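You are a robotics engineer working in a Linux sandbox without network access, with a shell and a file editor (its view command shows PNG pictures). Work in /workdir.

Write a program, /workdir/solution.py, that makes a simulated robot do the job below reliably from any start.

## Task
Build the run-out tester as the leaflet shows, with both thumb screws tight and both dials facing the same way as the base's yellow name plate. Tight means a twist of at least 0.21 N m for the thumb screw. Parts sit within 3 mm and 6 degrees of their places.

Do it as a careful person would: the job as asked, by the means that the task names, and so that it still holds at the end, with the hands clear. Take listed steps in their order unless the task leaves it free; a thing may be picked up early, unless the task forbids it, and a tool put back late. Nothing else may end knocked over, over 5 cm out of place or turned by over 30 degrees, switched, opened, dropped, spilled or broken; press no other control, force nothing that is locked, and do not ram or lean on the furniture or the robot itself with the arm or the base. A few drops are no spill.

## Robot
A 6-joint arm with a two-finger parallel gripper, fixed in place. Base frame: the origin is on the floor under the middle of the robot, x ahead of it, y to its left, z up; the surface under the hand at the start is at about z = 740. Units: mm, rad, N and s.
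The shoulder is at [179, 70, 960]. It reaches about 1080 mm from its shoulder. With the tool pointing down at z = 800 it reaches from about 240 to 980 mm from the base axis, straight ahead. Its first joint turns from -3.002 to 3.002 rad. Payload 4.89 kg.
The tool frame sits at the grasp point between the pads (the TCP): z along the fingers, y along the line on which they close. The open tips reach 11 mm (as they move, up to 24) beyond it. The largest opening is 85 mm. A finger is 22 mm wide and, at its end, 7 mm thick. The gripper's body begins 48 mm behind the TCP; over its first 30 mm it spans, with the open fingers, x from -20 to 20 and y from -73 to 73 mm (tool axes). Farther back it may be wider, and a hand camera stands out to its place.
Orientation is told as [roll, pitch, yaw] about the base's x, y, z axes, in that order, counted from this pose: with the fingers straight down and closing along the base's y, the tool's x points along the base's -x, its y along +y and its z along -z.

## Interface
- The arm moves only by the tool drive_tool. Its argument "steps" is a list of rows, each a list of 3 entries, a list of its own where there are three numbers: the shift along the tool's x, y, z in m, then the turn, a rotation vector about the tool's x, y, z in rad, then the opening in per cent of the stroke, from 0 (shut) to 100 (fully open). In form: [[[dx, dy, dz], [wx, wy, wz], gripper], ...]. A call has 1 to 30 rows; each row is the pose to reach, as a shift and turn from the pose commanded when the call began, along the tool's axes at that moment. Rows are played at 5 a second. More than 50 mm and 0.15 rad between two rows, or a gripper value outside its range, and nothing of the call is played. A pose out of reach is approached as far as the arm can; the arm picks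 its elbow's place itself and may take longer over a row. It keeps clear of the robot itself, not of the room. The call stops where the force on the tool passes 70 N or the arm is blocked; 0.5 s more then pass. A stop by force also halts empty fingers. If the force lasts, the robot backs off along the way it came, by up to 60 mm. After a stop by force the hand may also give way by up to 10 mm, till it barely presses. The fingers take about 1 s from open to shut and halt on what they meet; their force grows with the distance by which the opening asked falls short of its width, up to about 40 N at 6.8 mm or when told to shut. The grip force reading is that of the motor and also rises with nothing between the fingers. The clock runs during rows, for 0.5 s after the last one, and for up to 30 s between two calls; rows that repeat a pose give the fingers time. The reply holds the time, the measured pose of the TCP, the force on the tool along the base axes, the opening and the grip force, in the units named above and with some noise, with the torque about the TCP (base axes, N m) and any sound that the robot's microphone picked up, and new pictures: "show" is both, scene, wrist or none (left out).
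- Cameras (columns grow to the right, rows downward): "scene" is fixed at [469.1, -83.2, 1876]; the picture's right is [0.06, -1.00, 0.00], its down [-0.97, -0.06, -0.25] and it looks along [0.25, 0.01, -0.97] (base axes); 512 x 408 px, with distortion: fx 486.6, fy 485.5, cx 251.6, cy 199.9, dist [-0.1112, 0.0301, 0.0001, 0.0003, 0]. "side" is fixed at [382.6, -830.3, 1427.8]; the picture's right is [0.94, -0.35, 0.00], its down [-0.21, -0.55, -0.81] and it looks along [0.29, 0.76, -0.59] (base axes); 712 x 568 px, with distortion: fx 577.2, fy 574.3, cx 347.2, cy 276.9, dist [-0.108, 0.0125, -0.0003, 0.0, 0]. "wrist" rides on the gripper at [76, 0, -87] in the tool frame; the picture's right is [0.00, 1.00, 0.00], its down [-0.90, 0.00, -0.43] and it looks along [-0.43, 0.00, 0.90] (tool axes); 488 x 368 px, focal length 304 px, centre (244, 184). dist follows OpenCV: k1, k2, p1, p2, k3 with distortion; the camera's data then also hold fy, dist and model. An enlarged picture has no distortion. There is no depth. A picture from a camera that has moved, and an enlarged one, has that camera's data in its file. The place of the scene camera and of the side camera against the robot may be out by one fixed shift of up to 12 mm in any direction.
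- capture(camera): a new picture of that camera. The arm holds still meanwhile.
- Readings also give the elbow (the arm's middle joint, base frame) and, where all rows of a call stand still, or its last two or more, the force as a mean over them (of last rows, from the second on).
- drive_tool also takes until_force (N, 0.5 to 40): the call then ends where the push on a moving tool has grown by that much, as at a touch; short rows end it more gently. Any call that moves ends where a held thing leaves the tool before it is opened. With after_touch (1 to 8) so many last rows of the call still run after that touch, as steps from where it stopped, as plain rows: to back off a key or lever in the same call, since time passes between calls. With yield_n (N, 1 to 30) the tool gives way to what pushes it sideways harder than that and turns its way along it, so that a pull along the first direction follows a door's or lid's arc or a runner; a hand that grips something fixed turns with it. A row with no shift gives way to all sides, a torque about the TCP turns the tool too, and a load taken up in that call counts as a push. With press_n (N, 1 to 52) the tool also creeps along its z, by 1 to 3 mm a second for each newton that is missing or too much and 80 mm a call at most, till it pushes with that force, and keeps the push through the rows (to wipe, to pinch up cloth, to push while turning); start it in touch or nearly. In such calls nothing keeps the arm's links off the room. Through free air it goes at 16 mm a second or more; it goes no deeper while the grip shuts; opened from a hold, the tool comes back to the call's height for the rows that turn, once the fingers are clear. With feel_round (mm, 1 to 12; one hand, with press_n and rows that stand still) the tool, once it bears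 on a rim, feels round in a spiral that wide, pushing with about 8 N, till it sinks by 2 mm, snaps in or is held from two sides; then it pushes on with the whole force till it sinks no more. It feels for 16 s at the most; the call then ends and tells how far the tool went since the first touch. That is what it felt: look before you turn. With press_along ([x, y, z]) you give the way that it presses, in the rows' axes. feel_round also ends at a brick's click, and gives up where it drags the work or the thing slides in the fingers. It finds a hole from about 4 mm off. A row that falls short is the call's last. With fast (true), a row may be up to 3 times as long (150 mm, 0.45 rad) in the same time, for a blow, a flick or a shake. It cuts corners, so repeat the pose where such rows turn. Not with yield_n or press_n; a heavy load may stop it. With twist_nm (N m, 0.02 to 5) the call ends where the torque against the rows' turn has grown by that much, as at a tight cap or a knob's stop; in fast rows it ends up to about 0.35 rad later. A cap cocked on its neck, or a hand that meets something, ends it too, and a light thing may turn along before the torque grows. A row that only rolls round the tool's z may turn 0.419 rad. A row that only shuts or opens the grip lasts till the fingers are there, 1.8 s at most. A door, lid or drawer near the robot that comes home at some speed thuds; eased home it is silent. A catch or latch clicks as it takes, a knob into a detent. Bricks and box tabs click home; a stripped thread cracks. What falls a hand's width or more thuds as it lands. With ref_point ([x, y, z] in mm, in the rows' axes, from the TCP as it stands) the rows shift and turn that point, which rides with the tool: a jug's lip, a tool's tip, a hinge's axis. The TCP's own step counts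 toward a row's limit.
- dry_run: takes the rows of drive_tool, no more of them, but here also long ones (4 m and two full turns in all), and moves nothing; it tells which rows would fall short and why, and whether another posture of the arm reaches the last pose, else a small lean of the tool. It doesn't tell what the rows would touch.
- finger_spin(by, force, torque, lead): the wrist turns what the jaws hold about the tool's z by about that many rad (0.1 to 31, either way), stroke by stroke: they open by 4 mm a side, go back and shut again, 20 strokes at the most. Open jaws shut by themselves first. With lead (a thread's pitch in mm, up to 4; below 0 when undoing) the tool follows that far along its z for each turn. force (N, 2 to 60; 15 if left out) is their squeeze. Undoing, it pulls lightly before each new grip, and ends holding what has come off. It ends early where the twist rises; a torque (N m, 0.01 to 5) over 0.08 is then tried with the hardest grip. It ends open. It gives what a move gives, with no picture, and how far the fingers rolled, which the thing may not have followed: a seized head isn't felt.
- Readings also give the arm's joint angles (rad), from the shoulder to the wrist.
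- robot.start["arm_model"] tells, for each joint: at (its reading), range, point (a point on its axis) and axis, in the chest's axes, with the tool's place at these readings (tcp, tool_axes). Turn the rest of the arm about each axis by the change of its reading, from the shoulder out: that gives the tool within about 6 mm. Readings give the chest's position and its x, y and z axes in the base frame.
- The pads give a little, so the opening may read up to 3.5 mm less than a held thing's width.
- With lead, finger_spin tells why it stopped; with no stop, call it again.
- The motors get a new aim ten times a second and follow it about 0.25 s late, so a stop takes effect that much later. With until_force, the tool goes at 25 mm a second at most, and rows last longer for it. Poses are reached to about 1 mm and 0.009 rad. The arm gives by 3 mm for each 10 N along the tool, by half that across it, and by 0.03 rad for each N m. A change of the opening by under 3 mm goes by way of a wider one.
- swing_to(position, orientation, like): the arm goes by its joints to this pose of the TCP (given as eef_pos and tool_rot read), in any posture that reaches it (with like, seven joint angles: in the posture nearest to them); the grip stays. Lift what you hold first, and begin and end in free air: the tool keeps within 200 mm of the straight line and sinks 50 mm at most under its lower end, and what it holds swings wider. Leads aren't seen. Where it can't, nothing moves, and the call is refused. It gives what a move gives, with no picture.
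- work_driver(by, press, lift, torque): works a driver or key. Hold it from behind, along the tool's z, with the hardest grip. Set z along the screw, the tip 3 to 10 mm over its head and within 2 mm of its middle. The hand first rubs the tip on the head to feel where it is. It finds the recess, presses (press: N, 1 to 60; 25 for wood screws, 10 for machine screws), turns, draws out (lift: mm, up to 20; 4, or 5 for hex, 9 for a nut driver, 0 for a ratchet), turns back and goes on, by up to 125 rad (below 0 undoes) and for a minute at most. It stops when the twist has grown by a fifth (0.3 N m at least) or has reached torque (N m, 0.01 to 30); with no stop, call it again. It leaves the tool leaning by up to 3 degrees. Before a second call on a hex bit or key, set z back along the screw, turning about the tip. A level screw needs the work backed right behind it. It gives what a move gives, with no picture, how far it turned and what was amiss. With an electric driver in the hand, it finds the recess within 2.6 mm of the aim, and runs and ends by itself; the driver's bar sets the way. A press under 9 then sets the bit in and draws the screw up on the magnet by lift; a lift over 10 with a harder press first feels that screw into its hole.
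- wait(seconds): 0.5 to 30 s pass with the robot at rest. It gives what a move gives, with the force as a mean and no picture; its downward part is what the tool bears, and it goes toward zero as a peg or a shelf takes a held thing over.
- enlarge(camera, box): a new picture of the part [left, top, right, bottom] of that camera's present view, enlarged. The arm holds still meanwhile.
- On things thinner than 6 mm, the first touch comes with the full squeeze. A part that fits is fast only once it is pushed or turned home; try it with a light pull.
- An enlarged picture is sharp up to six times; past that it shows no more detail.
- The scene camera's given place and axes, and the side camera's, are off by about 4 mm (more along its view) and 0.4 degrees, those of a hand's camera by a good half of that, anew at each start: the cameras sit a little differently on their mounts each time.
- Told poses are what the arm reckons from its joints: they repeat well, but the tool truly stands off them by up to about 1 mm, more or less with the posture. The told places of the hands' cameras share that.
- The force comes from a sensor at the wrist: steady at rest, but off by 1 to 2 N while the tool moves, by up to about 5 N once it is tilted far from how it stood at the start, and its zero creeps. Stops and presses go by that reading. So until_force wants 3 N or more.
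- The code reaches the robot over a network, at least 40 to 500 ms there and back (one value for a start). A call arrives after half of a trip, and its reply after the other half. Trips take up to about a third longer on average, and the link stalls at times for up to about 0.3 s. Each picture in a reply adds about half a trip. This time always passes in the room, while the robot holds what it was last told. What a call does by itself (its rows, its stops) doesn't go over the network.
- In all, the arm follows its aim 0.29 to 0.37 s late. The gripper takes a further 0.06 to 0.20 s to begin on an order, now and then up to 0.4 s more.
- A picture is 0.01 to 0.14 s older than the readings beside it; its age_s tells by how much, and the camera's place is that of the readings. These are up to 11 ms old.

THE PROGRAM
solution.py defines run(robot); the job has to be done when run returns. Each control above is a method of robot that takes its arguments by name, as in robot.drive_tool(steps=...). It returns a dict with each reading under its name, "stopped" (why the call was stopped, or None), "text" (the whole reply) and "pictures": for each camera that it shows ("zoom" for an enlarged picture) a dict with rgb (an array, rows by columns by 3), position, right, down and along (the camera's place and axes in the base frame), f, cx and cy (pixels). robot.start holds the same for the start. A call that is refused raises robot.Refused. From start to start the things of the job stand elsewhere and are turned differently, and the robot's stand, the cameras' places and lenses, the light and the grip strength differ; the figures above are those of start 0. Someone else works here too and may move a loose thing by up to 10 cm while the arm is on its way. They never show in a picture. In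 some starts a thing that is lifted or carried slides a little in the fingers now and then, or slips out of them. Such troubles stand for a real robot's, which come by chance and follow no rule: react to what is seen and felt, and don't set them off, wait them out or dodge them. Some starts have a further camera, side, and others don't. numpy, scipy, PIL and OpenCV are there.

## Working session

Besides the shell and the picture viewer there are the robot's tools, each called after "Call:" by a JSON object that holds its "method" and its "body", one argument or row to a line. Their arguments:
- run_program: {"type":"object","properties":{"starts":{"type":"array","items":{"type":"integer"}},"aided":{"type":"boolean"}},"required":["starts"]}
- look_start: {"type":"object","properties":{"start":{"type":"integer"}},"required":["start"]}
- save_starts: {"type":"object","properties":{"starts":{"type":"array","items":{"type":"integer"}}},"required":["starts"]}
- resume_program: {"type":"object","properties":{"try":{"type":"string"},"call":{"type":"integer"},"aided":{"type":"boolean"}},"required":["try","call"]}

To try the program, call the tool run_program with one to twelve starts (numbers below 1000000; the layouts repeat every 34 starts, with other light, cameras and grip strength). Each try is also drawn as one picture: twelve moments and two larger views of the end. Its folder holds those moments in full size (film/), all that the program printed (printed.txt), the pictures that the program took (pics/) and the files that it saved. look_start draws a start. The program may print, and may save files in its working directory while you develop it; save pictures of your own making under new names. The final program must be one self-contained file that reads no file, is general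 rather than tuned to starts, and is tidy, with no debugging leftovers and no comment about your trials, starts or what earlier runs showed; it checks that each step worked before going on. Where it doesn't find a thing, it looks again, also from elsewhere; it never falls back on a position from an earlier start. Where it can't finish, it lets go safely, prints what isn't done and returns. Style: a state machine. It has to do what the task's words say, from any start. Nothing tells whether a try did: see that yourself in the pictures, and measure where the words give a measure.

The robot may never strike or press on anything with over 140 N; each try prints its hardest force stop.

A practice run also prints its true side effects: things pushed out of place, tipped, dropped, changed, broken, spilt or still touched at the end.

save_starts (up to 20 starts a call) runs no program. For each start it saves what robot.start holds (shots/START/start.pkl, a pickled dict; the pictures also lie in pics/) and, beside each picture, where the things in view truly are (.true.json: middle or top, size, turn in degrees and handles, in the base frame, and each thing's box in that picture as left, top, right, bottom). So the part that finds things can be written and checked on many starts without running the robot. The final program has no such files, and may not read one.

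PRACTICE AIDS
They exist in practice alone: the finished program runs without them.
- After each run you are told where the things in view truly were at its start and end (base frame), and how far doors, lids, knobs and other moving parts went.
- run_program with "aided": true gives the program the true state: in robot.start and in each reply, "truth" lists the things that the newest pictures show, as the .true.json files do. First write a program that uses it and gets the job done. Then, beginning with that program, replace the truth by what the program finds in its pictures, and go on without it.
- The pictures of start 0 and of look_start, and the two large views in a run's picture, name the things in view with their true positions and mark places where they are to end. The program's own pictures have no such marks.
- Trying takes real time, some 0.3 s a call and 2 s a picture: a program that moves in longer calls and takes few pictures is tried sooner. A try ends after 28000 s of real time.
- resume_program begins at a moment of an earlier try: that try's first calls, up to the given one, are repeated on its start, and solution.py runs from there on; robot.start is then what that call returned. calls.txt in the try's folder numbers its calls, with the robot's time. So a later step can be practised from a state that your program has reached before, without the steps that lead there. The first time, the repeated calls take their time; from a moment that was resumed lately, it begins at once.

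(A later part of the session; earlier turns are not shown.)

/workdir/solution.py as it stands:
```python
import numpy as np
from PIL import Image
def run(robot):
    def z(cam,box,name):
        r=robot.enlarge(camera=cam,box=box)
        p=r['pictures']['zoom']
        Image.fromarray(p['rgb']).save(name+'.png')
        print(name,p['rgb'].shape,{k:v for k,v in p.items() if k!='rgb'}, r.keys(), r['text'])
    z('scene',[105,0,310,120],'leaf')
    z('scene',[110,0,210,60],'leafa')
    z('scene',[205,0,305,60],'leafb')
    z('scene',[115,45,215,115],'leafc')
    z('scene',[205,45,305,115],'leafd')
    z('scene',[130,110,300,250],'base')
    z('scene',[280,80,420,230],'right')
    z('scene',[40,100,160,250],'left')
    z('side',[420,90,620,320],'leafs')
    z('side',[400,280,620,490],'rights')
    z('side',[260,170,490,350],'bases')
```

View /tmp/m0.png

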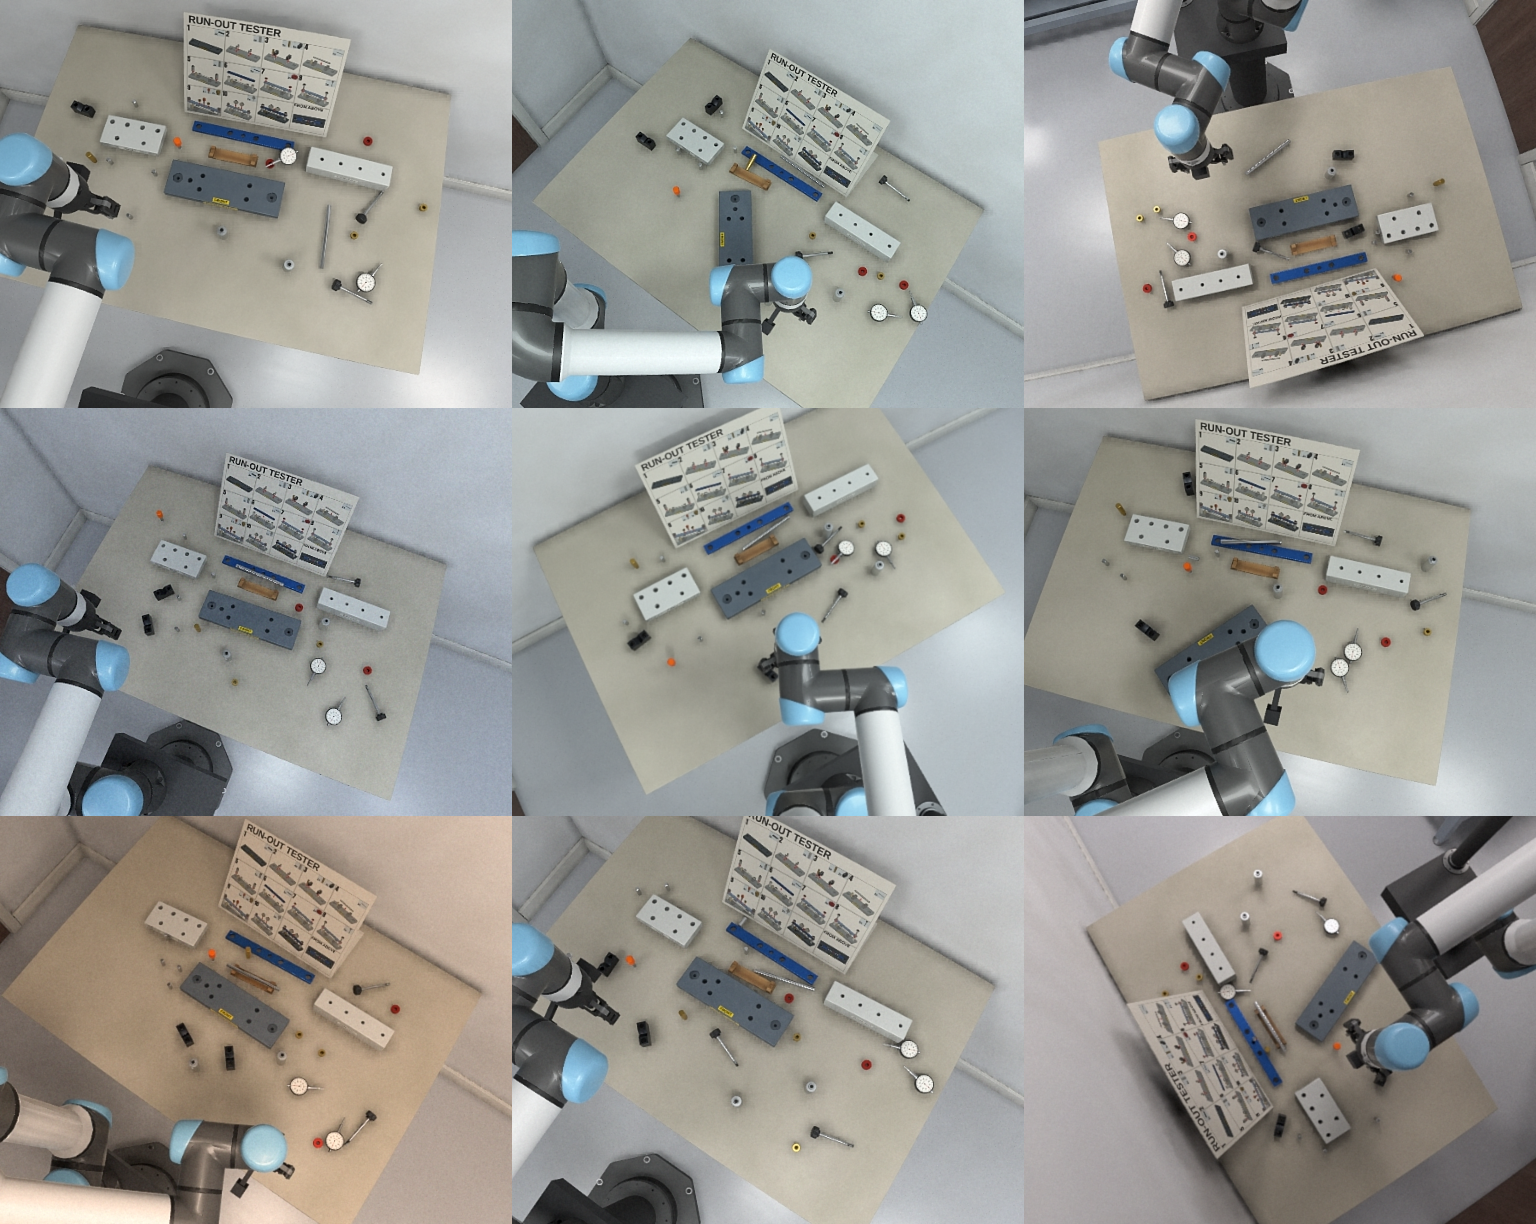

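View /tmp/m1.png

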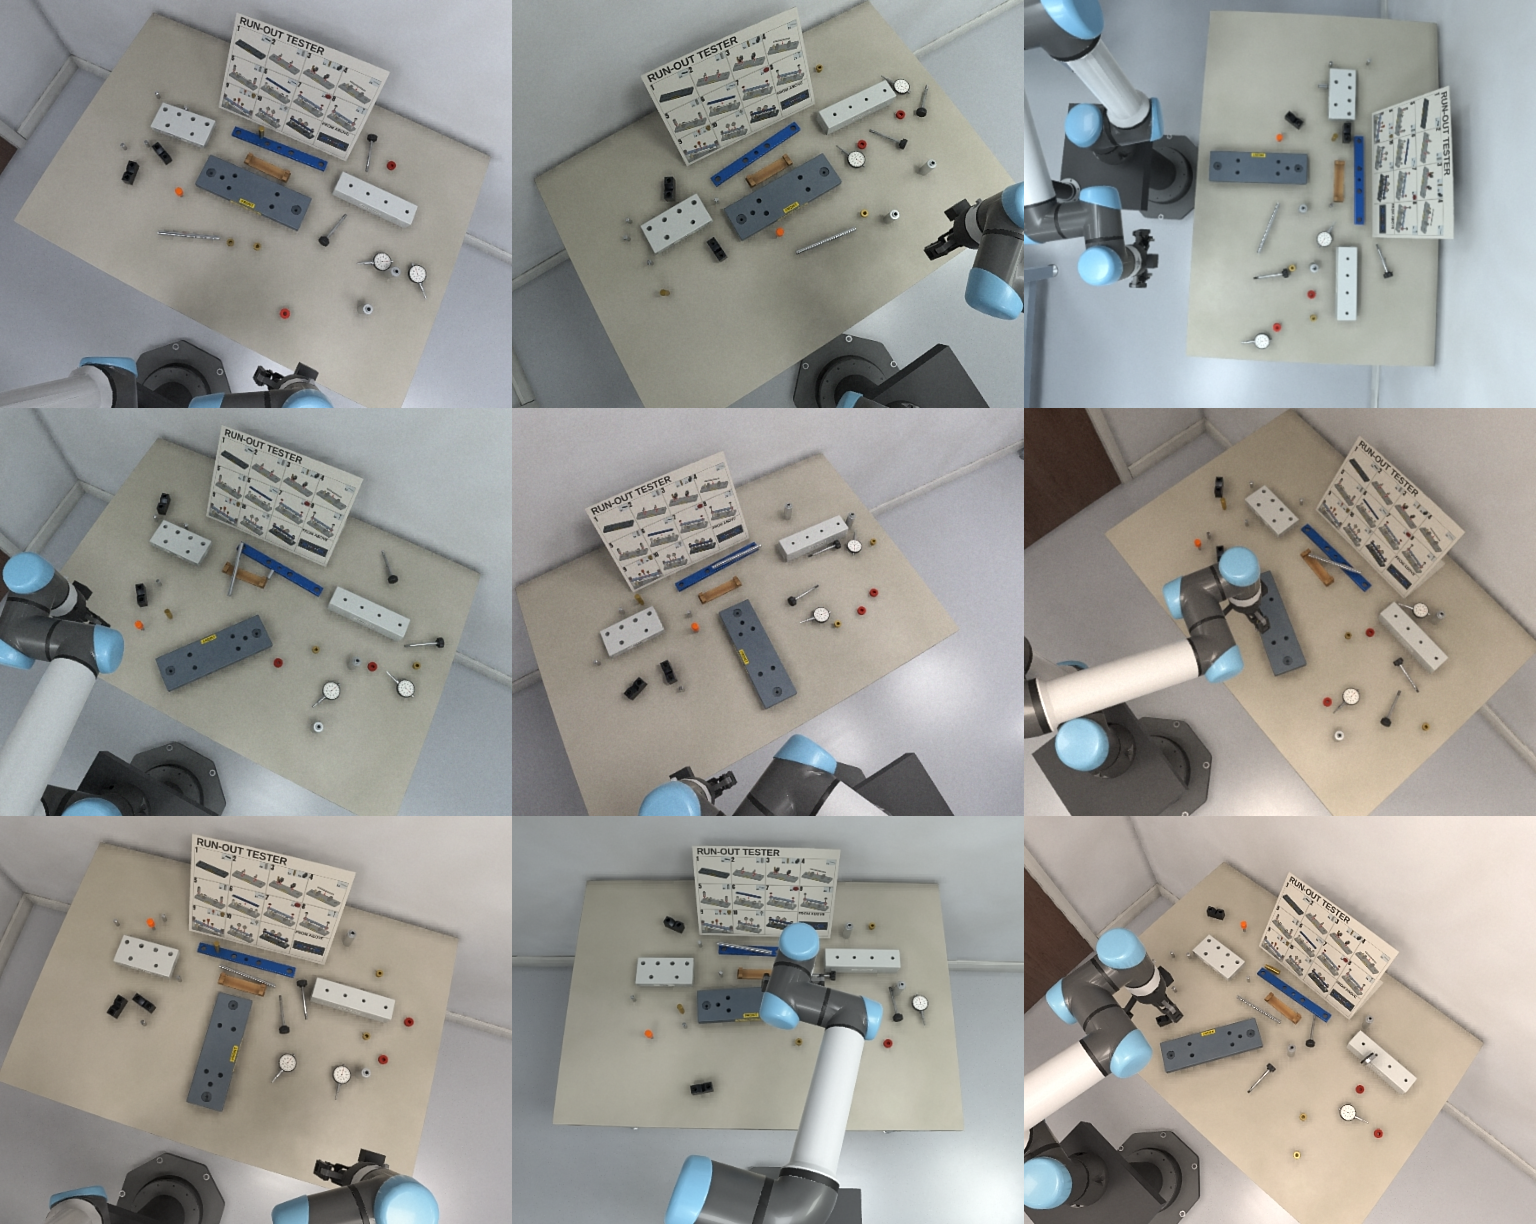

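```bash
cd /workdir; python3 -c "
import pickle,json,numpy as np
ab={'tester base':'BASE','steel dowel':'dw','brass end stop':'ES','vee block':'V','test bar':'BAR','bridge pillar':'P','tester bridge':'BR','clamp collar':'C','brass stem bush':'bu'}
for i in range(20):
    al={}
    for c in ['scene','side','wrist']:
      for t in json.load(open(f'shots/{i}/pics/000_{c}.true.json'))['things']:
        al[(t['name'],tuple(t['centre']))]=t
    o=[]
    for t in al.values():
        n=ab.get(t['name'],t['name'])
        s=f\"{n}({t['centre'][0]:.0f},{t['centre'][1]:.0f}\"
        if t['tilt'] or t['foot_top_z'][0]!=740: s+=f\" z{t['centre'][2]:.0f} T{t['tilt']} {t['foot_top_z']}\"
        if n not in ('dw','ES','P','C','bu'): s+=f\" y{t['yaw']:.0f}\"
        o.append(s+')')
    print(i,' '.join(o))
"
```

```text
0 BASE(748,15 y-90) dw(776,317) dw(800,194) dw(940,373) dw(678,-19) ES(664,77) V(659,274 y157) V(728,300 y-175) BAR(884,96 z746 T158 [738.0, 754.0] y79) P(648,-104) P(969,-278) BR(918,15 y-90) C(525,-189) C(598,-221) bu(720,-236) bu(993,-389)
1 BASE(748,-85 y-90) dw(750,117) dw(757,253) dw(947,235) dw(615,151) ES(752,302) V(501,156 y-129) V(897,384 y-8) BAR(678,-381 y-177) P(623,-111) P(574,-297) BR(915,-99 y-91) C(849,-192) C(977,-452) bu(695,-455) bu(812,-632)
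2 BASE(600,-55 y-142) dw(736,281) dw(848,133) dw(733,187) dw(931,253) ES(841,65 z755 T69 [735.0, 776.0]) V(944,297 y87) V(702,394 y1) BAR(914,-87 z746 T112 [738.0, 754.0] y86) P(507,-240) P(632,-397) BR(868,-35 y-90) C(776,-539) C(741,-417) bu(757,-469) bu(746,-235)
3 BASE(695,59 y-89) dw(883,342) dw(832,245) dw(804,260) dw(716,393) ES(700,486) V(548,219 y-12) V(784,190 y-170) BAR(501,-9 y116) P(764,-202) P(598,163) BR(868,65 y-90) C(815,-453) C(692,-288) bu(602,-433) bu(587,-376)
4 BASE(636,-99 y-88) dw(838,229) dw(519,106) dw(736,73) dw(619,148) ES(544,42) V(497,201 y127) V(618,202 y-132) BAR(793,-73 z758 T0 [752.0, 764.0] y87) P(497,-80) P(703,-327) BR(807,-81 y-91) C(617,-506) C(736,-235) bu(641,-337) bu(432,-131)
5 BASE(703,-118 y-88) dw(902,124) dw(780,302) dw(615,-60) dw(634,134) ES(923,203) V(459,10 y-72) V(713,290 y-170) BAR(831,-188 z746 T128 [738.0, 754.0] y-81) P(569,-413) P(740,-344) BR(870,-149 y-89) C(658,-325 z747 T8 [739.0, 756.0]) C(677,-574) bu(624,-540) bu(715,-454)
6 BASE(486,-84 y138) dw(667,294) dw(636,227) dw(740,47 z746 T90 [739.0, 753.0]) dw(765,-19) ES(833,297) V(502,112 y157) V(966,128 y114) BAR(821,-105 z758 T0 [752.0, 764.0] y-78) P(687,-215) P(864,-617) BR(811,-139 y-89) C(619,-536) C(727,-336) bu(672,-644) bu(554,-288)
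7 BASE(690,7 y-90) dw(693,206) dw(681,260) dw(632,196) dw(755,304) ES(843,62) V(553,-74 y130) V(537,69 y154) BAR(791,8 z760 T7 [753.0, 767.0] y-83) P(630,-194) P(480,-8) BR(879,9 y-87) C(944,-387) C(495,-400) bu(709,-278) bu(718,-197)
8 BASE(798,15 y-90) dw(928,448) dw(985,382) dw(1012,130 z746 T90 [739.0, 753.0]) dw(938,69) ES(687,104) V(693,376 y-86) V(588,167 y135) BAR(925,-67 z746 T128 [738.0, 754.0] y-76) P(575,-144) P(704,-281) BR(974,8 y-92) C(886,-106) C(840,-376) bu(802,-182) bu(560,-330)
9 BASE(463,-21 y-157) dw(797,289) dw(756,363) dw(574,371) dw(756,-29 z768 T0 [752.0, 784.0]) ES(741,19) V(489,269 y122) V(829,229 y134) BAR(699,-35 z760 T7 [753.0, 767.0] y-90) P(589,-357) P(484,-454) BR(767,-23 y-91) C(826,-339) C(527,-268) bu(804,-281) bu(920,-293)
10 BASE(760,18 y-88) dw(717,426) dw(912,423) dw(906,316) dw(755,367) ES(926,73 z781 T0 [752.0, 810.0]) V(655,364 y-80) V(748,311 y-23) BAR(570,124 y111) P(717,-419) P(597,-389) BR(918,10 y-86) C(1017,-311) C(497,-207) bu(602,9) bu(625,-62)
11 BASE(713,-77 y-91) dw(741,322) dw(874,320) dw(796,85) dw(833,346) ES(649,322) V(894,180 y-119) V(679,151 y-87) BAR(549,-112 y-99) P(508,-291) P(568,-464) BR(862,-81 y-86) C(726,-355) C(745,-511) bu(556,-240) bu(998,-388)
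12 BASE(529,-55 y-179) dw(756,317) dw(887,335) dw(733,241 z746 T90 [739.0, 753.0]) dw(773,-168) ES(774,55) V(817,76 y1) V(639,111 y54) BAR(573,-251 y71) P(722,-369) P(679,-186) BR(865,-77 y-88) C(722,-460) C(616,-571) bu(731,-533) bu(655,-376)
13 BASE(537,-3 y141) dw(855,272) dw(830,-38 z746 T90 [739.0, 753.0]) dw(650,250) dw(838,379) ES(574,166) V(896,383 y105) V(591,275 y-52) BAR(796,64 z753 T7 [741.0, 766.0] y-165) P(681,-368) P(476,-346) BR(861,-53 y-96) C(704,-423) C(593,-178) bu(761,-536) bu(674,-257)
14 BASE(614,10 y178) dw(816,133) dw(619,248) dw(808,440) dw(927,315) ES(927,250) V(681,261 y-92) V(682,365 y22) BAR(926,-86 z758 T0 [752.0, 764.0] y-91) P(990,-313) P(858,-478) BR(929,-16 y-87) C(575,-338) C(607,-408) bu(761,-513) bu(573,-246)
15 BASE(652,10 y-110) dw(997,273) dw(682,370) dw(912,433) dw(806,327) ES(788,425) V(821,495 y138) V(666,283 y-33) BAR(927,32 z757 T3 [746.0, 768.0] y117) P(1040,-308) P(572,-371) BR(950,51 y-88) C(618,-279) C(858,-205) bu(798,-170) bu(783,-515)
16 BASE(645,-84 y2) dw(926,339) dw(981,203) dw(810,94) dw(656,148) ES(925,13 z781 T0 [752.0, 810.0]) V(679,238 y78) V(711,166 y162) BAR(878,-92 y85) P(1069,-349) P(693,-477) BR(925,-74 y-89) C(752,-529) C(880,-579) bu(996,-462) bu(801,-466)
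17 BASE(696,92 y-85) dw(624,287) dw(791,185) dw(894,256) dw(708,452) ES(671,299) V(435,225 y-168) V(962,344 y155) BAR(881,115 z758 T0 [752.0, 764.0] y80) P(744,-359) P(938,-210) BR(876,48 y-92) C(551,-225) C(578,-321) bu(578,-55) bu(966,-293)
18 BASE(597,6 y146) dw(750,346) dw(658,241) dw(784,296) dw(851,72) ES(937,37 z748 T90 [737.0, 759.0]) V(978,349 y22) V(565,183 y64) BAR(792,-26 y97) P(745,-206) P(979,-335) BR(911,-80 y-87) C(793,-446) C(719,-570) bu(611,-363) bu(513,-418)
19 BASE(739,2 y-90) dw(608,233) dw(778,420) dw(922,310) dw(955,132 z746 T90 [738.0, 754.0]) ES(736,438) V(604,-33 y134) V(988,319 y-16) BAR(881,116 y101) P(590,64) P(621,-401) BR(921,-9 y-91) C(622,-125) C(807,-397) bu(829,-146) bu(848,-497)
```

```bash
mkdir -p /workdir/dev && cd /workdir && cat > dev/xlib.py <<'E'
import numpy as np, pickle, time
from PIL import Image
from scipy.spatial.transform import Rotation as Rot
R0=np.diag([-1.,1,-1])
def rpy(r): return Rot.from_euler('xyz',r).as_matrix()@R0
class X:
    def __init__(s,robot):
        s.r=robot; s.last=robot.start; s.g=100; s.log=[]
    def pose(s): return np.array(s.last['eef_pos']),rpy(s.last['tool_rot'])
    def call(s,name,quiet=False,**k):
        t=time.time()
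        r=getattr(s.r,name)(**k)
        if 'eef_pos' in r: s.last=r
        if not quiet: print(name,'%.1fs'%(time.time()-t),'t',r.get('time_s'),r.get('eef_pos'),r.get('tool_rot'),'F',r.get('contact_force'),'T',r.get('ft_torque'),'w',r.get('width'),r.get('gripper_force'),r['stopped'],[l for l in r['text'].split('\n') if l.split(':')[0] not in ('time_s','eef_pos','tool_rot','contact_force','ft_torque','width','gripper_force','joint angles','elbow','chest position','chest axes')])
        return r
    def move(s,p,R=None,g=None,step=45,hold=1,quiet=False,**k):
        p0,Ra=s.pose()
        if R is None: R=Ra
        if g is not None: s.g=g
        d=Ra.T@(np.array(p)-p0); w=Rot.from_matrix(Ra.T@R).as_rotvec()
        n=int(max(1,np.ceil(np.linalg.norm(d)/step),np.ceil(np.linalg.norm(w)/.14)))
        if n+hold>30:
            s.move(p0+(np.array(p)-p0)/2,Ra@Rot.from_rotvec(w/2).as_matrix(),step=step,hold=0,quiet=quiet,**k)
            return s.move(p,R,step=step,hold=hold,quiet=quiet,**k)
        rows=[[list(d*min(i,n)/n/1000),list(w*min(i,n)/n),s.g] for i in range(1,n+1+hold)]
        return s.call('drive_tool',quiet,steps=rows,**k)
    def grip(s,g):
        s.g=g
        return s.call('drive_tool',steps=[[[0,0,0],[0,0,0],g]])
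    def pic(s,name,box=None,cam='wrist'):
        t=time.time()
        if box is None: r=s.r.capture(camera=cam); p=r['pictures'][cam]
        else: r=s.r.enlarge(camera=cam,box=box); p=r['pictures']['zoom']
        Image.fromarray(p['rgb']).save(name+'.png')
        pickle.dump(dict(p,truth=r.get('truth'),last={k:v for k,v in s.last.items() if k!='pictures'}),open(name+'.pkl','wb'))
        print('pic',name,'%.1fs'%(time.time()-t),p['rgb'].shape,p['f'])
        return r
    def look(s,target,dist,yaw=0,**k):
        """camera straight down above target"""
        R=rpy([0,np.arctan2(.4315,.9021),yaw])
        s.move(np.array(target)+[0,0,dist]-R@np.array([76,0,-87.]),R,**k)
E
cat dev/xlib.py > solution.py; cat >> solution.py <<'E'
def run(robot):
    x=X(robot)
    x.look([748,15,767],300); x.pic('base'); x.pic('baseL',[244,100,444,250]); x.pic('baseR',[44,100,244,250])
    for n,t in dict(dial=[760,-335,755],screw=[755,-480,750],hold=[870,-340,780],pins=[870,310,765],vee=[728,300,770],pil=[648,-104,800],bush=[720,-236,750],orange=[960,190,770],bridge=[900,15,750]).items():
        x.look(t,230,yaw=0); r=x.pic(n,[164,124,324,244])
        print([(t['name'],t['centre'],t['size'],t['yaw'],t['tilt'],t.get('handles')) for t in r['truth']])
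    x.move([560,0,900],rpy([0,0,0]))
    for g in (100,60,30,0):
        x.grip(g); x.pic('g%d'%g); x.pic('gs%d'%g,[180,130,330,290],'side')
E
```

```text
(no output)
```

Call:
{"method": "run_program", "body": {
  "starts": [0],
  "aided": true
}}

```text
start 0: the program ran to its end; ended at 43 s after 35 calls; force stops 0; side effects: none; picture: runs/004_start0/film.png
truly, at the start (base frame, mm): tester base middle [748.0, 15.0, 753.0], turned -90.0 degrees; steel dowel middle [776.0, 317.0, 756.0], turned -162.0 degrees; steel dowel middle [800.0, 194.0, 756.0], turned 164.0 degrees; steel dowel middle [940.0, 373.0, 756.0], turned 96.0 degrees; steel dowel middle [678.0, -19.0, 756.0], turned -100.0 degrees; brass end stop middle [664.0, 77.0, 769.0], turned -165.0 degrees; vee block middle [659.0, 274.0, 757.0], turned 157.0 degrees; vee block middle [728.0, 300.0, 757.0], turned -175.0 degrees; test bar middle [884.0, 96.0, 746.0], turned 79.0 degrees; bridge pillar middle [648.0, -104.0, 776.0], turned -114.0 degrees; bridge pillar middle [969.0, -278.0, 776.0], turned -151.0 degrees; tester bridge middle [918.0, 15.0, 746.0], turned -90.0 degrees; clamp collar middle [525.0, -189.0, 746.0], turned -108.0 degrees; clamp collar middle [598.0, -221.0, 746.0], turned 40.0 degrees; brass stem bush middle [720.0, -236.0, 750.0], turned -70.0 degrees; brass stem bush middle [993.0, -389.0, 750.0], turned -60.0 degrees
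truly, at the end (base frame, mm): tester base middle [748.0, 15.0, 753.0], turned -90.0 degrees; steel dowel middle [776.0, 317.0, 756.0], turned -162.0 degrees; steel dowel middle [800.0, 194.0, 756.0], turned 164.0 degrees; steel dowel middle [940.0, 373.0, 756.0], turned 96.0 degrees; steel dowel middle [678.0, -19.0, 756.0], turned -100.0 degrees; brass end stop middle [664.0, 77.0, 769.0], turned -165.0 degrees; vee block middle [659.0, 274.0, 757.0], turned 157.0 degrees; vee block middle [728.0, 300.0, 757.0], turned -175.0 degrees; test bar middle [884.0, 96.0, 746.0], turned 79.0 degrees; bridge pillar middle [648.0, -104.0, 776.0], turned -114.0 degrees; bridge pillar middle [969.0, -278.0, 776.0], turned -151.0 degrees; tester bridge middle [918.0, 15.0, 746.0], turned -90.0 degrees; clamp collar middle [525.0, -189.0, 746.0], turned -108.0 degrees; clamp collar middle [598.0, -221.0, 746.0], turned 40.0 degrees; brass stem bush middle [720.0, -236.0, 750.0], turned -70.0 degrees; brass stem bush middle [993.0, -389.0, 750.0], turned -60.0 degrees
el', [776.0, 317.0, 756.0], [12.0, 12.0, 32.0], -162.0, 0, None), ('steel dowel', [800.0, 194.0, 756.0], [12.0, 12.0, 32.0], 164.0, 0, None), ('steel dowel', [940.0, 373.0, 756.0], [12.0, 12.0, 32.0], 96.0, 0, None), ('steel dowel', [678.0, -19.0, 756.0], [12.0, 12.0, 32.0], -100.0, 0, None), ('brass end stop', [664.0, 77.0, 769.0], [16.0, 16.0, 58.0], -165.0, 0, None), ('vee block', [659.0, 274.0, 757.0], [24.0, 62.0, 34.0], 157.0, 0, None), ('vee block', [728.0, 300.0, 757.0], [24.0, 62.0, 34.0], -175.0, 0, None), ('test bar', [884.0, 96.0, 746.0], [176.0, 12.0, 12.0], 79.0, 158, None), ('bridge pillar', [648.0, -104.0, 776.0], [26.0, 26.0, 73.0], -114.0, 0, None), ('bridge pillar', [969.0, -278.0, 776.0], [26.0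, 26.0, 73.0], -151.0, 0, None), ('tester bridge', [918.0, 15.0, 746.0], [296.0, 30.0, 12.0], -90.0, 0, None), ('clamp collar', [525.0, -189.0, 746.0], [26.0, 26.0, 13.0], -108.0, 0, None), ('clamp collar', [598.0, -221.0, 746.0], [26.0, 26.0, 13.0], 40.0, 0, None), ('brass stem bush', [720.0, -236.0, 750.0], [20.0, 20.0, 20.0], -70.0, 0, None), ('brass stem bush', [993.0, -389.0, 750.0], [20.0, 20.0, 20.0], -60.0, 0, None)]
drive_tool 1.5s t 32.4 [560.2, -0.9, 899.9] [-0.003, 0.003, 0.001] F [0.0, 0.2, -0.7] T [-0.02, 0.0, 0.01] w 85.0 0.0 None ["joints allow a turn about the tool's z of: [3.316, -2.793]"]
drive_tool 1.0s t 33.5 [560.2, -0.9, 899.8] [-0.003, 0.003, 0.001] F [-0.2, 0.0, -0.6] T [0.01, -0.04, 0.0] w 85.0 0.1 None ['mean force: [-0.15, 0.01, -0.57]', "joints allow a turn about the tool's z of: [3.316, -2.793]"]
pic g100 0.7s (368, 488, 3) 304.1
pic gs100 1.5s (571, 712, 3) 2017.3
drive_tool 0.8s t 36.3 [560.3, 0.2, 899.9] [-0.003, 0.003, 0.001] F [-0.3, 0.3, -0.1] T [-0.03, -0.06, 0.0] w 51.1 0.1 None ['mean force: [-0.25, 0.21, -0.22]', "joints allow a turn about the tool's z of: [3.316, -2.793]"]
pic g60 0.8s (368, 488, 3) 304.1
pic gs60 1.4s (571, 712, 3) 2017.3
drive_tool 0.7s t 39.0 [560.3, 0.2, 899.9] [-0.003, 0.003, 0.001] F [-0.2, 0.3, -0.2] T [-0.03, -0.04, 0.01] w 25.4 0.1 None ['mean force: [-0.24, 0.3, -0.1]', "joints allow a turn about the tool's z of: [3.316, -2.793]"]
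pic g30 0.9s (368, 488, 3) 304.1
pic gs30 1.3s (571, 712, 3) 2017.3
drive_tool 0.7s t 41.6 [560.3, 0.2, 899.9] [-0.003, 0.003, 0.001] F [-0.1, 0.3, 0.4] T [-0.04, -0.02, 0.01] w 0.0 29.4 None ['mean force: [-0.16, 0.37, 0.17]', "joints allow a turn about the tool's z of: [3.316, -2.793]"]
pic g0 0.8s (368, 488, 3) 304.1
pic gs0 1.6s (571, 712, 3) 2017.3
```

```bash
cd /workdir/runs/004_start0; cut -c1-260 printed.txt | grep -v "^\[('tester"; cat > /workdir/dev/mont.py <<'E'
import sys
from PIL import Image, ImageDraw
def mont(files,out,cols=3,scale=1.0):
    ims=[Image.open(f).convert('RGB') for f in files]
    ims=[m.resize((int(m.width*scale),int(m.height*scale)),Image.LANCZOS) if scale!=1 else m for m in ims]
    w=max(m.width for m in ims);h=max(m.height for m in ims)
    W=Image.new('RGB',(w*cols,h*((len(ims)+cols-1)//cols)))
    for i,m in enumerate(ims):
        ImageDraw.Draw(m).text((3,3),files[i].split('/')[-1][:-4],fill=(255,0,255)); W.paste(m,((i%cols)*w,(i//cols)*h))
    W.save(out)
if __name__=='__main__':
    mont(sys.argv[4:],sys.argv[1],int(sys.argv[2]),float(sys.argv[3]))
E
python3 ../../dev/mont.py /tmp/a.png 3 1 base.png baseL.png baseR.png dial.png screw.png hold.png pins.png vee.png pil.png bush.png orange.png g60.png; python3 ../../dev/mont.py /tmp/b.png 2 0.8 gs100.png gs60.png gs30.png gs0.png
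```

```text
drive_tool 1.3s t 3.4 [779.5, 15.9, 955.7] [0.002, 0.447, 0.003] F [0.3, 0.1, -1.4] T [-0.03, 0.12, 0.01] w 85.0 0.1 None ["joints allow a turn about the tool's z of: [3.142, -2.793]"]
pic base 0.9s (368, 488, 3) 304.1
pic baseL 0.8s (368, 488, 3) 742.1
pic baseR 0.8s (368, 488, 3) 742.1
drive_tool 1.2s t 7.8 [790.0, -335.7, 874.3] [-0.002, 0.445, -0.002] F [0.1, 0.6, -1.5] T [-0.09, 0.1, 0.03] w 85.0 0.1 None ["joints allow a turn about the tool's z of: [3.491, -2.443]"]
pic dial 1.1s (368, 488, 3) 927.6
drive_tool 0.6s t 9.4 [788.7, -348.7, 873.3] [-0.003, 0.442, -0.002] F [0.2, 0.8, -1.1] T [-0.11, 0.08, 0.05] w 85.0 0.0 None ['out of reach, approached as far as the arm can: row 1 (row 1: joint 3 at its end (1 is at the shoulder); short by 23.0 mm and 0.0 ra
pic screw 0.8s (368, 488, 3) 927.6
drive_tool 0.6s t 11.0 [789.7, -348.5, 873.1] [-0.006, 0.44, -0.002] F [0.2, 0.2, -1.3] T [-0.04, 0.11, 0.02] w 85.0 0.0 None ['out of reach, approached as far as the arm can: row 1 (row 1: joint 3 at its end (1 is at the shoulder); short by 37.0 mm and 0.0 ra
pic hold 0.8s (368, 488, 3) 927.6
drive_tool 1.3s t 14.2 [853.8, 37.5, 879.8] [-0.006, 0.438, -0.002] F [0.2, -0.2, -1.3] T [0.02, 0.09, -0.02] w 85.0 0.0 None ['out of reach, approached as far as the arm can: row 9 (row 9: joint 3 at its end (1 is at the shoulder); short by 10.0 mm and 0.0 ra
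pic pins 1.1s (368, 488, 3) 927.6
drive_tool 1.2s t 17.2 [758.9, 300.0, 890.5] [0.002, 0.445, 0.001] F [0.0, -0.2, -1.5] T [0.01, 0.09, -0.01] w 85.0 0.0 None ["joints allow a turn about the tool's z of: [2.793, -3.142]"]
pic vee 0.9s (368, 488, 3) 927.6
drive_tool 1.3s t 20.9 [678.7, -104.8, 917.8] [0.004, 0.445, 0.001] F [0.1, 0.7, -1.0] T [-0.09, 0.07, 0.04] w 85.0 0.0 None ["joints allow a turn about the tool's z of: [3.316, -2.618]"]
pic pil 1.1s (368, 488, 3) 927.6
drive_tool 0.9s t 23.4 [750.3, -236.0, 868.2] [-0.002, 0.449, -0.004] F [0.2, 0.3, -1.7] T [-0.05, 0.12, 0.02] w 85.0 0.0 None ["joints allow a turn about the tool's z of: [3.316, -2.618]"]
pic bush 0.8s (368, 488, 3) 927.6
drive_tool 1.4s t 26.7 [852.4, -51.7, 876.7] [0.002, 0.445, 0.0] F [0.1, 0.4, -1.2] T [-0.05, 0.1, 0.03] w 85.0 0.0 None ['out of reach, approached as far as the arm can: row 5 (row 5: joint 3 at its end (1 is at the shoulder); short by 12.0 mm and 0.0 rad)', 
pic orange 1.0s (368, 488, 3) 927.6
drive_tool 0.6s t 28.2 [853.5, -49.5, 876.9] [0.002, 0.44, 0.0] F [0.0, 0.1, -1.3] T [-0.01, 0.08, 0.0] w 85.0 0.1 None ['out of reach, approached as far as the arm can: row 1 (row 1: joint 3 at its end (1 is at the shoulder); short by 32.0 mm and 0.0 rad)', "
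pic bridge 0.8s (368, 488, 3) 927.6
drive_tool 1.5s t 32.4 [560.2, -0.9, 899.9] [-0.003, 0.003, 0.001] F [0.0, 0.2, -0.7] T [-0.02, 0.0, 0.01] w 85.0 0.0 None ["joints allow a turn about the tool's z of: [3.316, -2.793]"]
drive_tool 1.0s t 33.5 [560.2, -0.9, 899.8] [-0.003, 0.003, 0.001] F [-0.2, 0.0, -0.6] T [0.01, -0.04, 0.0] w 85.0 0.1 None ['mean force: [-0.15, 0.01, -0.57]', "joints allow a turn about the tool's z of: [3.316, -2.793]"]
pic g100 0.7s (368, 488, 3) 304.1
pic gs100 1.5s (571, 712, 3) 2017.3
drive_tool 0.8s t 36.3 [560.3, 0.2, 899.9] [-0.003, 0.003, 0.001] F [-0.3, 0.3, -0.1] T [-0.03, -0.06, 0.0] w 51.1 0.1 None ['mean force: [-0.25, 0.21, -0.22]', "joints allow a turn about the tool's z of: [3.316, -2.793]"]
pic g60 0.8s (368, 488, 3) 304.1
pic gs60 1.4s (571, 712, 3) 2017.3
drive_tool 0.7s t 39.0 [560.3, 0.2, 899.9] [-0.003, 0.003, 0.001] F [-0.2, 0.3, -0.2] T [-0.03, -0.04, 0.01] w 25.4 0.1 None ['mean force: [-0.24, 0.3, -0.1]', "joints allow a turn about the tool's z of: [3.316, -2.793]"]
pic g30 0.9s (368, 488, 3) 304.1
pic gs30 1.3s (571, 712, 3) 2017.3
drive_tool 0.7s t 41.6 [560.3, 0.2, 899.9] [-0.003, 0.003, 0.001] F [-0.1, 0.3, 0.4] T [-0.04, -0.02, 0.01] w 0.0 29.4 None ['mean force: [-0.16, 0.37, 0.17]', "joints allow a turn about the tool's z of: [3.316, -2.793]"]
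pic g0 0.8s (368, 488, 3) 304.1
pic gs0 1.6s (571, 712, 3) 2017.3
```

View /tmp/a.png

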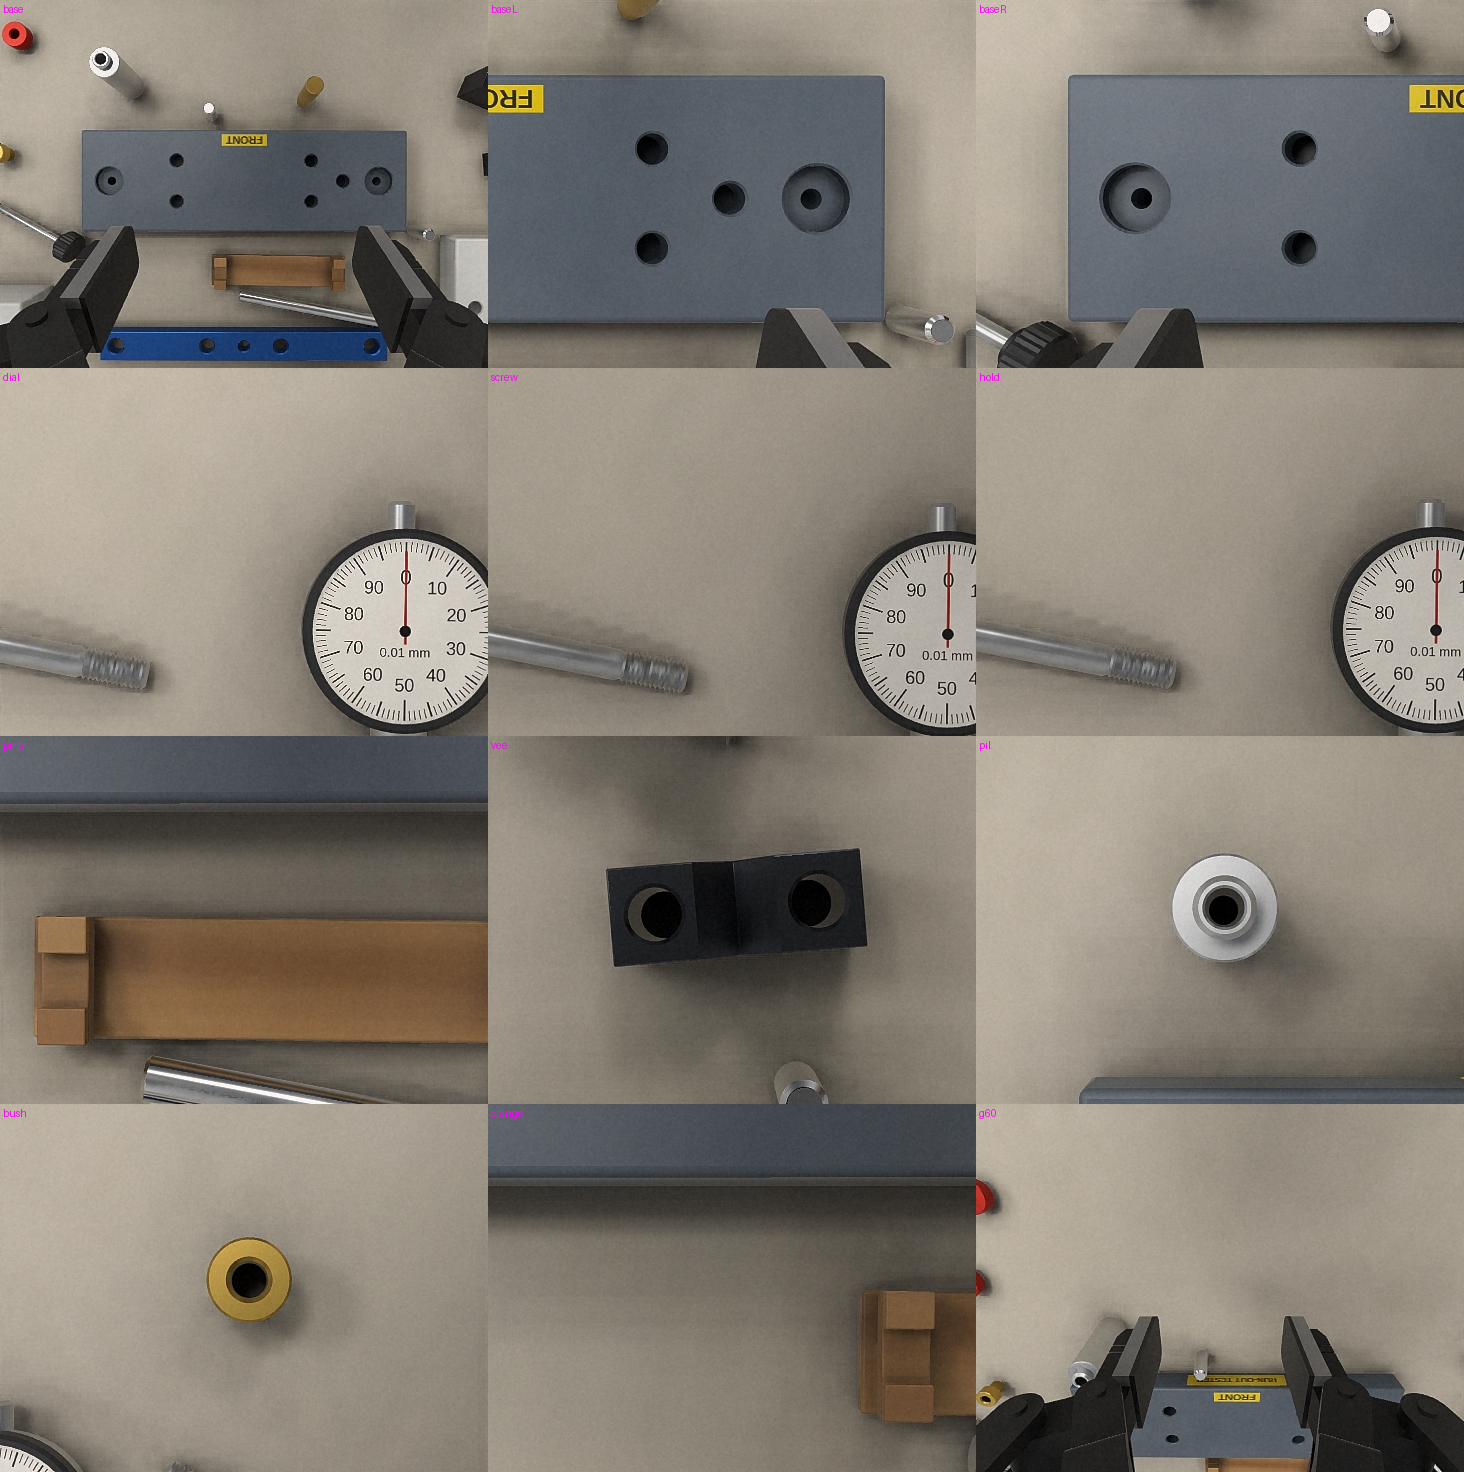

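View /tmp/b.png

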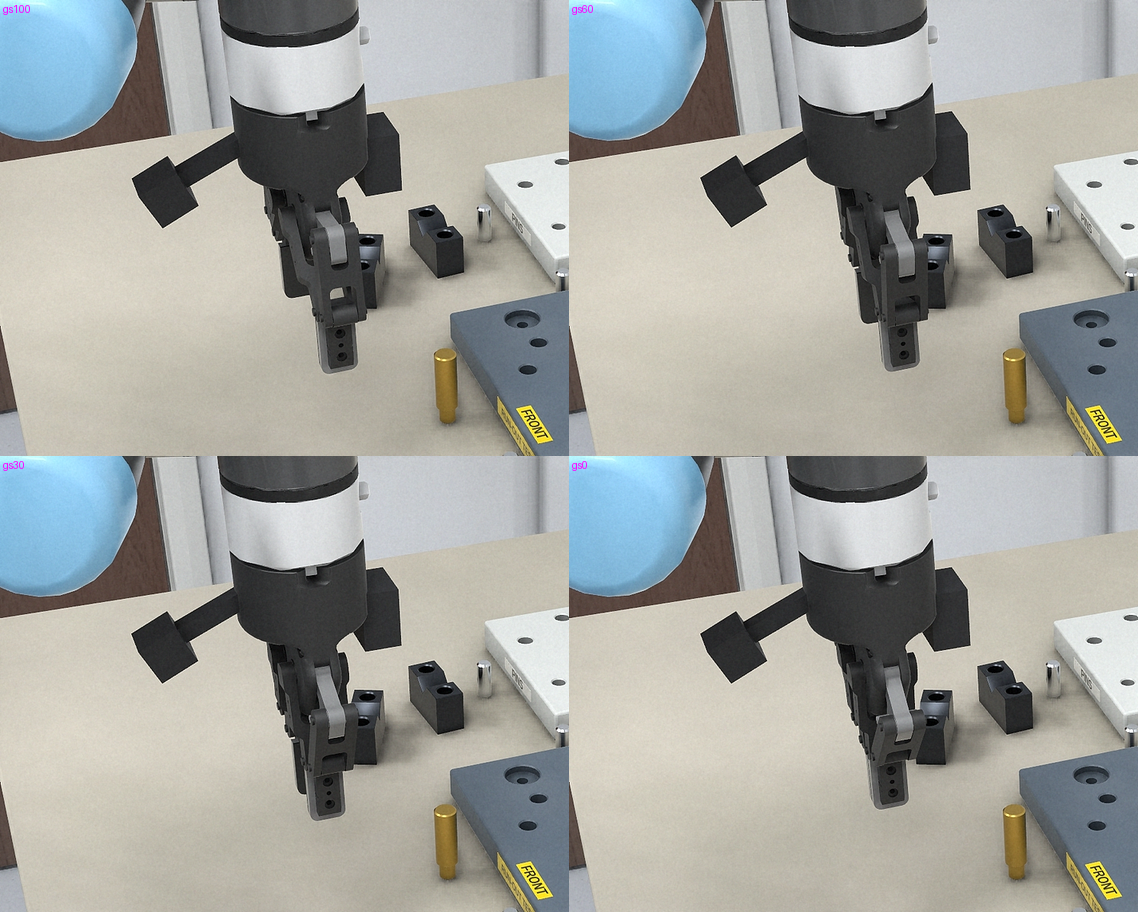

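```bash
cd /workdir
cat >> dev/xlib.py <<'E'
def ik(p,R):
    W=np.array(p)-242*R[:,2]-[60,0,960]
    rho=np.hypot(W[0],W[1])
    if rho<140: return None
    q1=np.arctan2(W[1],W[0])-np.arcsin(134/rho)
    a=np.array([-np.sin(q1),np.cos(q1),0]); r=np.array([np.cos(q1),np.sin(q1),0])
    e=np.cross(R[:,2],a); e/=np.linalg.norm(e)
    V=W-134*a-100*e
    return np.hypot(V@r,V[2]), V[2]+960
def aim(target,dist,az,inc,roll=0):
    """camera at dist from target, looking toward azimuth az, inc from vertical"""
    al=np.array([np.sin(inc)*np.cos(az),np.sin(inc)*np.sin(az),-np.cos(inc)])
    R=Rot.from_euler('z',az).as_matrix()@Rot.from_euler('y',-inc).as_matrix()@Rot.from_euler('z',roll).as_matrix()@rpy([0,np.arctan2(.4315,.9021),0])
    return np.array(target)-dist*al-R@np.array([76,0,-87.]),R
E
cat dev/xlib.py > solution.py; cat >> solution.py <<'E'
import io,contextlib
def run(robot):
    x=X(robot)
    with open('log.txt','w') as f, contextlib.redirect_stdout(f):
        p,R=x.pose(); x.move([p[0],p[1],1090],R)
        x.move([330,-200,1090],rpy([0,0,-.5])); x.move([200,-380,1090],rpy([0,0,-1.2]))
        r=x.pic('full',None,'scene'); c=r['pictures']['scene']
        H,W=c['rgb'].shape[:2]
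        g=np.array([[a,b,750.] for a in np.arange(340,1131,10) for b in np.arange(-760,601,10)])-c['position']
        u=g@c['right']/(g@c['along']); v=g@c['down']/(g@c['along']); r2=u*u+v*v; k=1+c['dist'][0]*r2+c['dist'][1]*r2*r2
        uv=np.c_[u*k*c['f']+c['cx'],v*k*c['fy']+c['cy']]
        uv=uv[(uv>0).all(1)&(uv<[W,H]).all(1)]
        zoom=(c['position'][2]-740)/c['f']/0.7
        w,h=W/zoom,H/zoom
        lo,hi=uv.min(0),uv.max(0)
        nx=int(np.ceil((hi[0]-lo[0]-10)/(w-10))); ny=int(np.ceil((hi[1]-lo[1]-10)/(h-10)))
        i=0
        for a in np.linspace(lo[0],hi[0]-w,nx):
            for b in np.linspace(lo[1],hi[1]-h,ny):
                if ((uv>[a+5,b+5])&(uv<[a+w-5,b+h-5])).all(1).sum()>20:
                    x.pic('t%02d'%i,[int(a),int(b),int(a+w),int(b+h)],'scene'); i+=1
E
```

```text
(no output)
```

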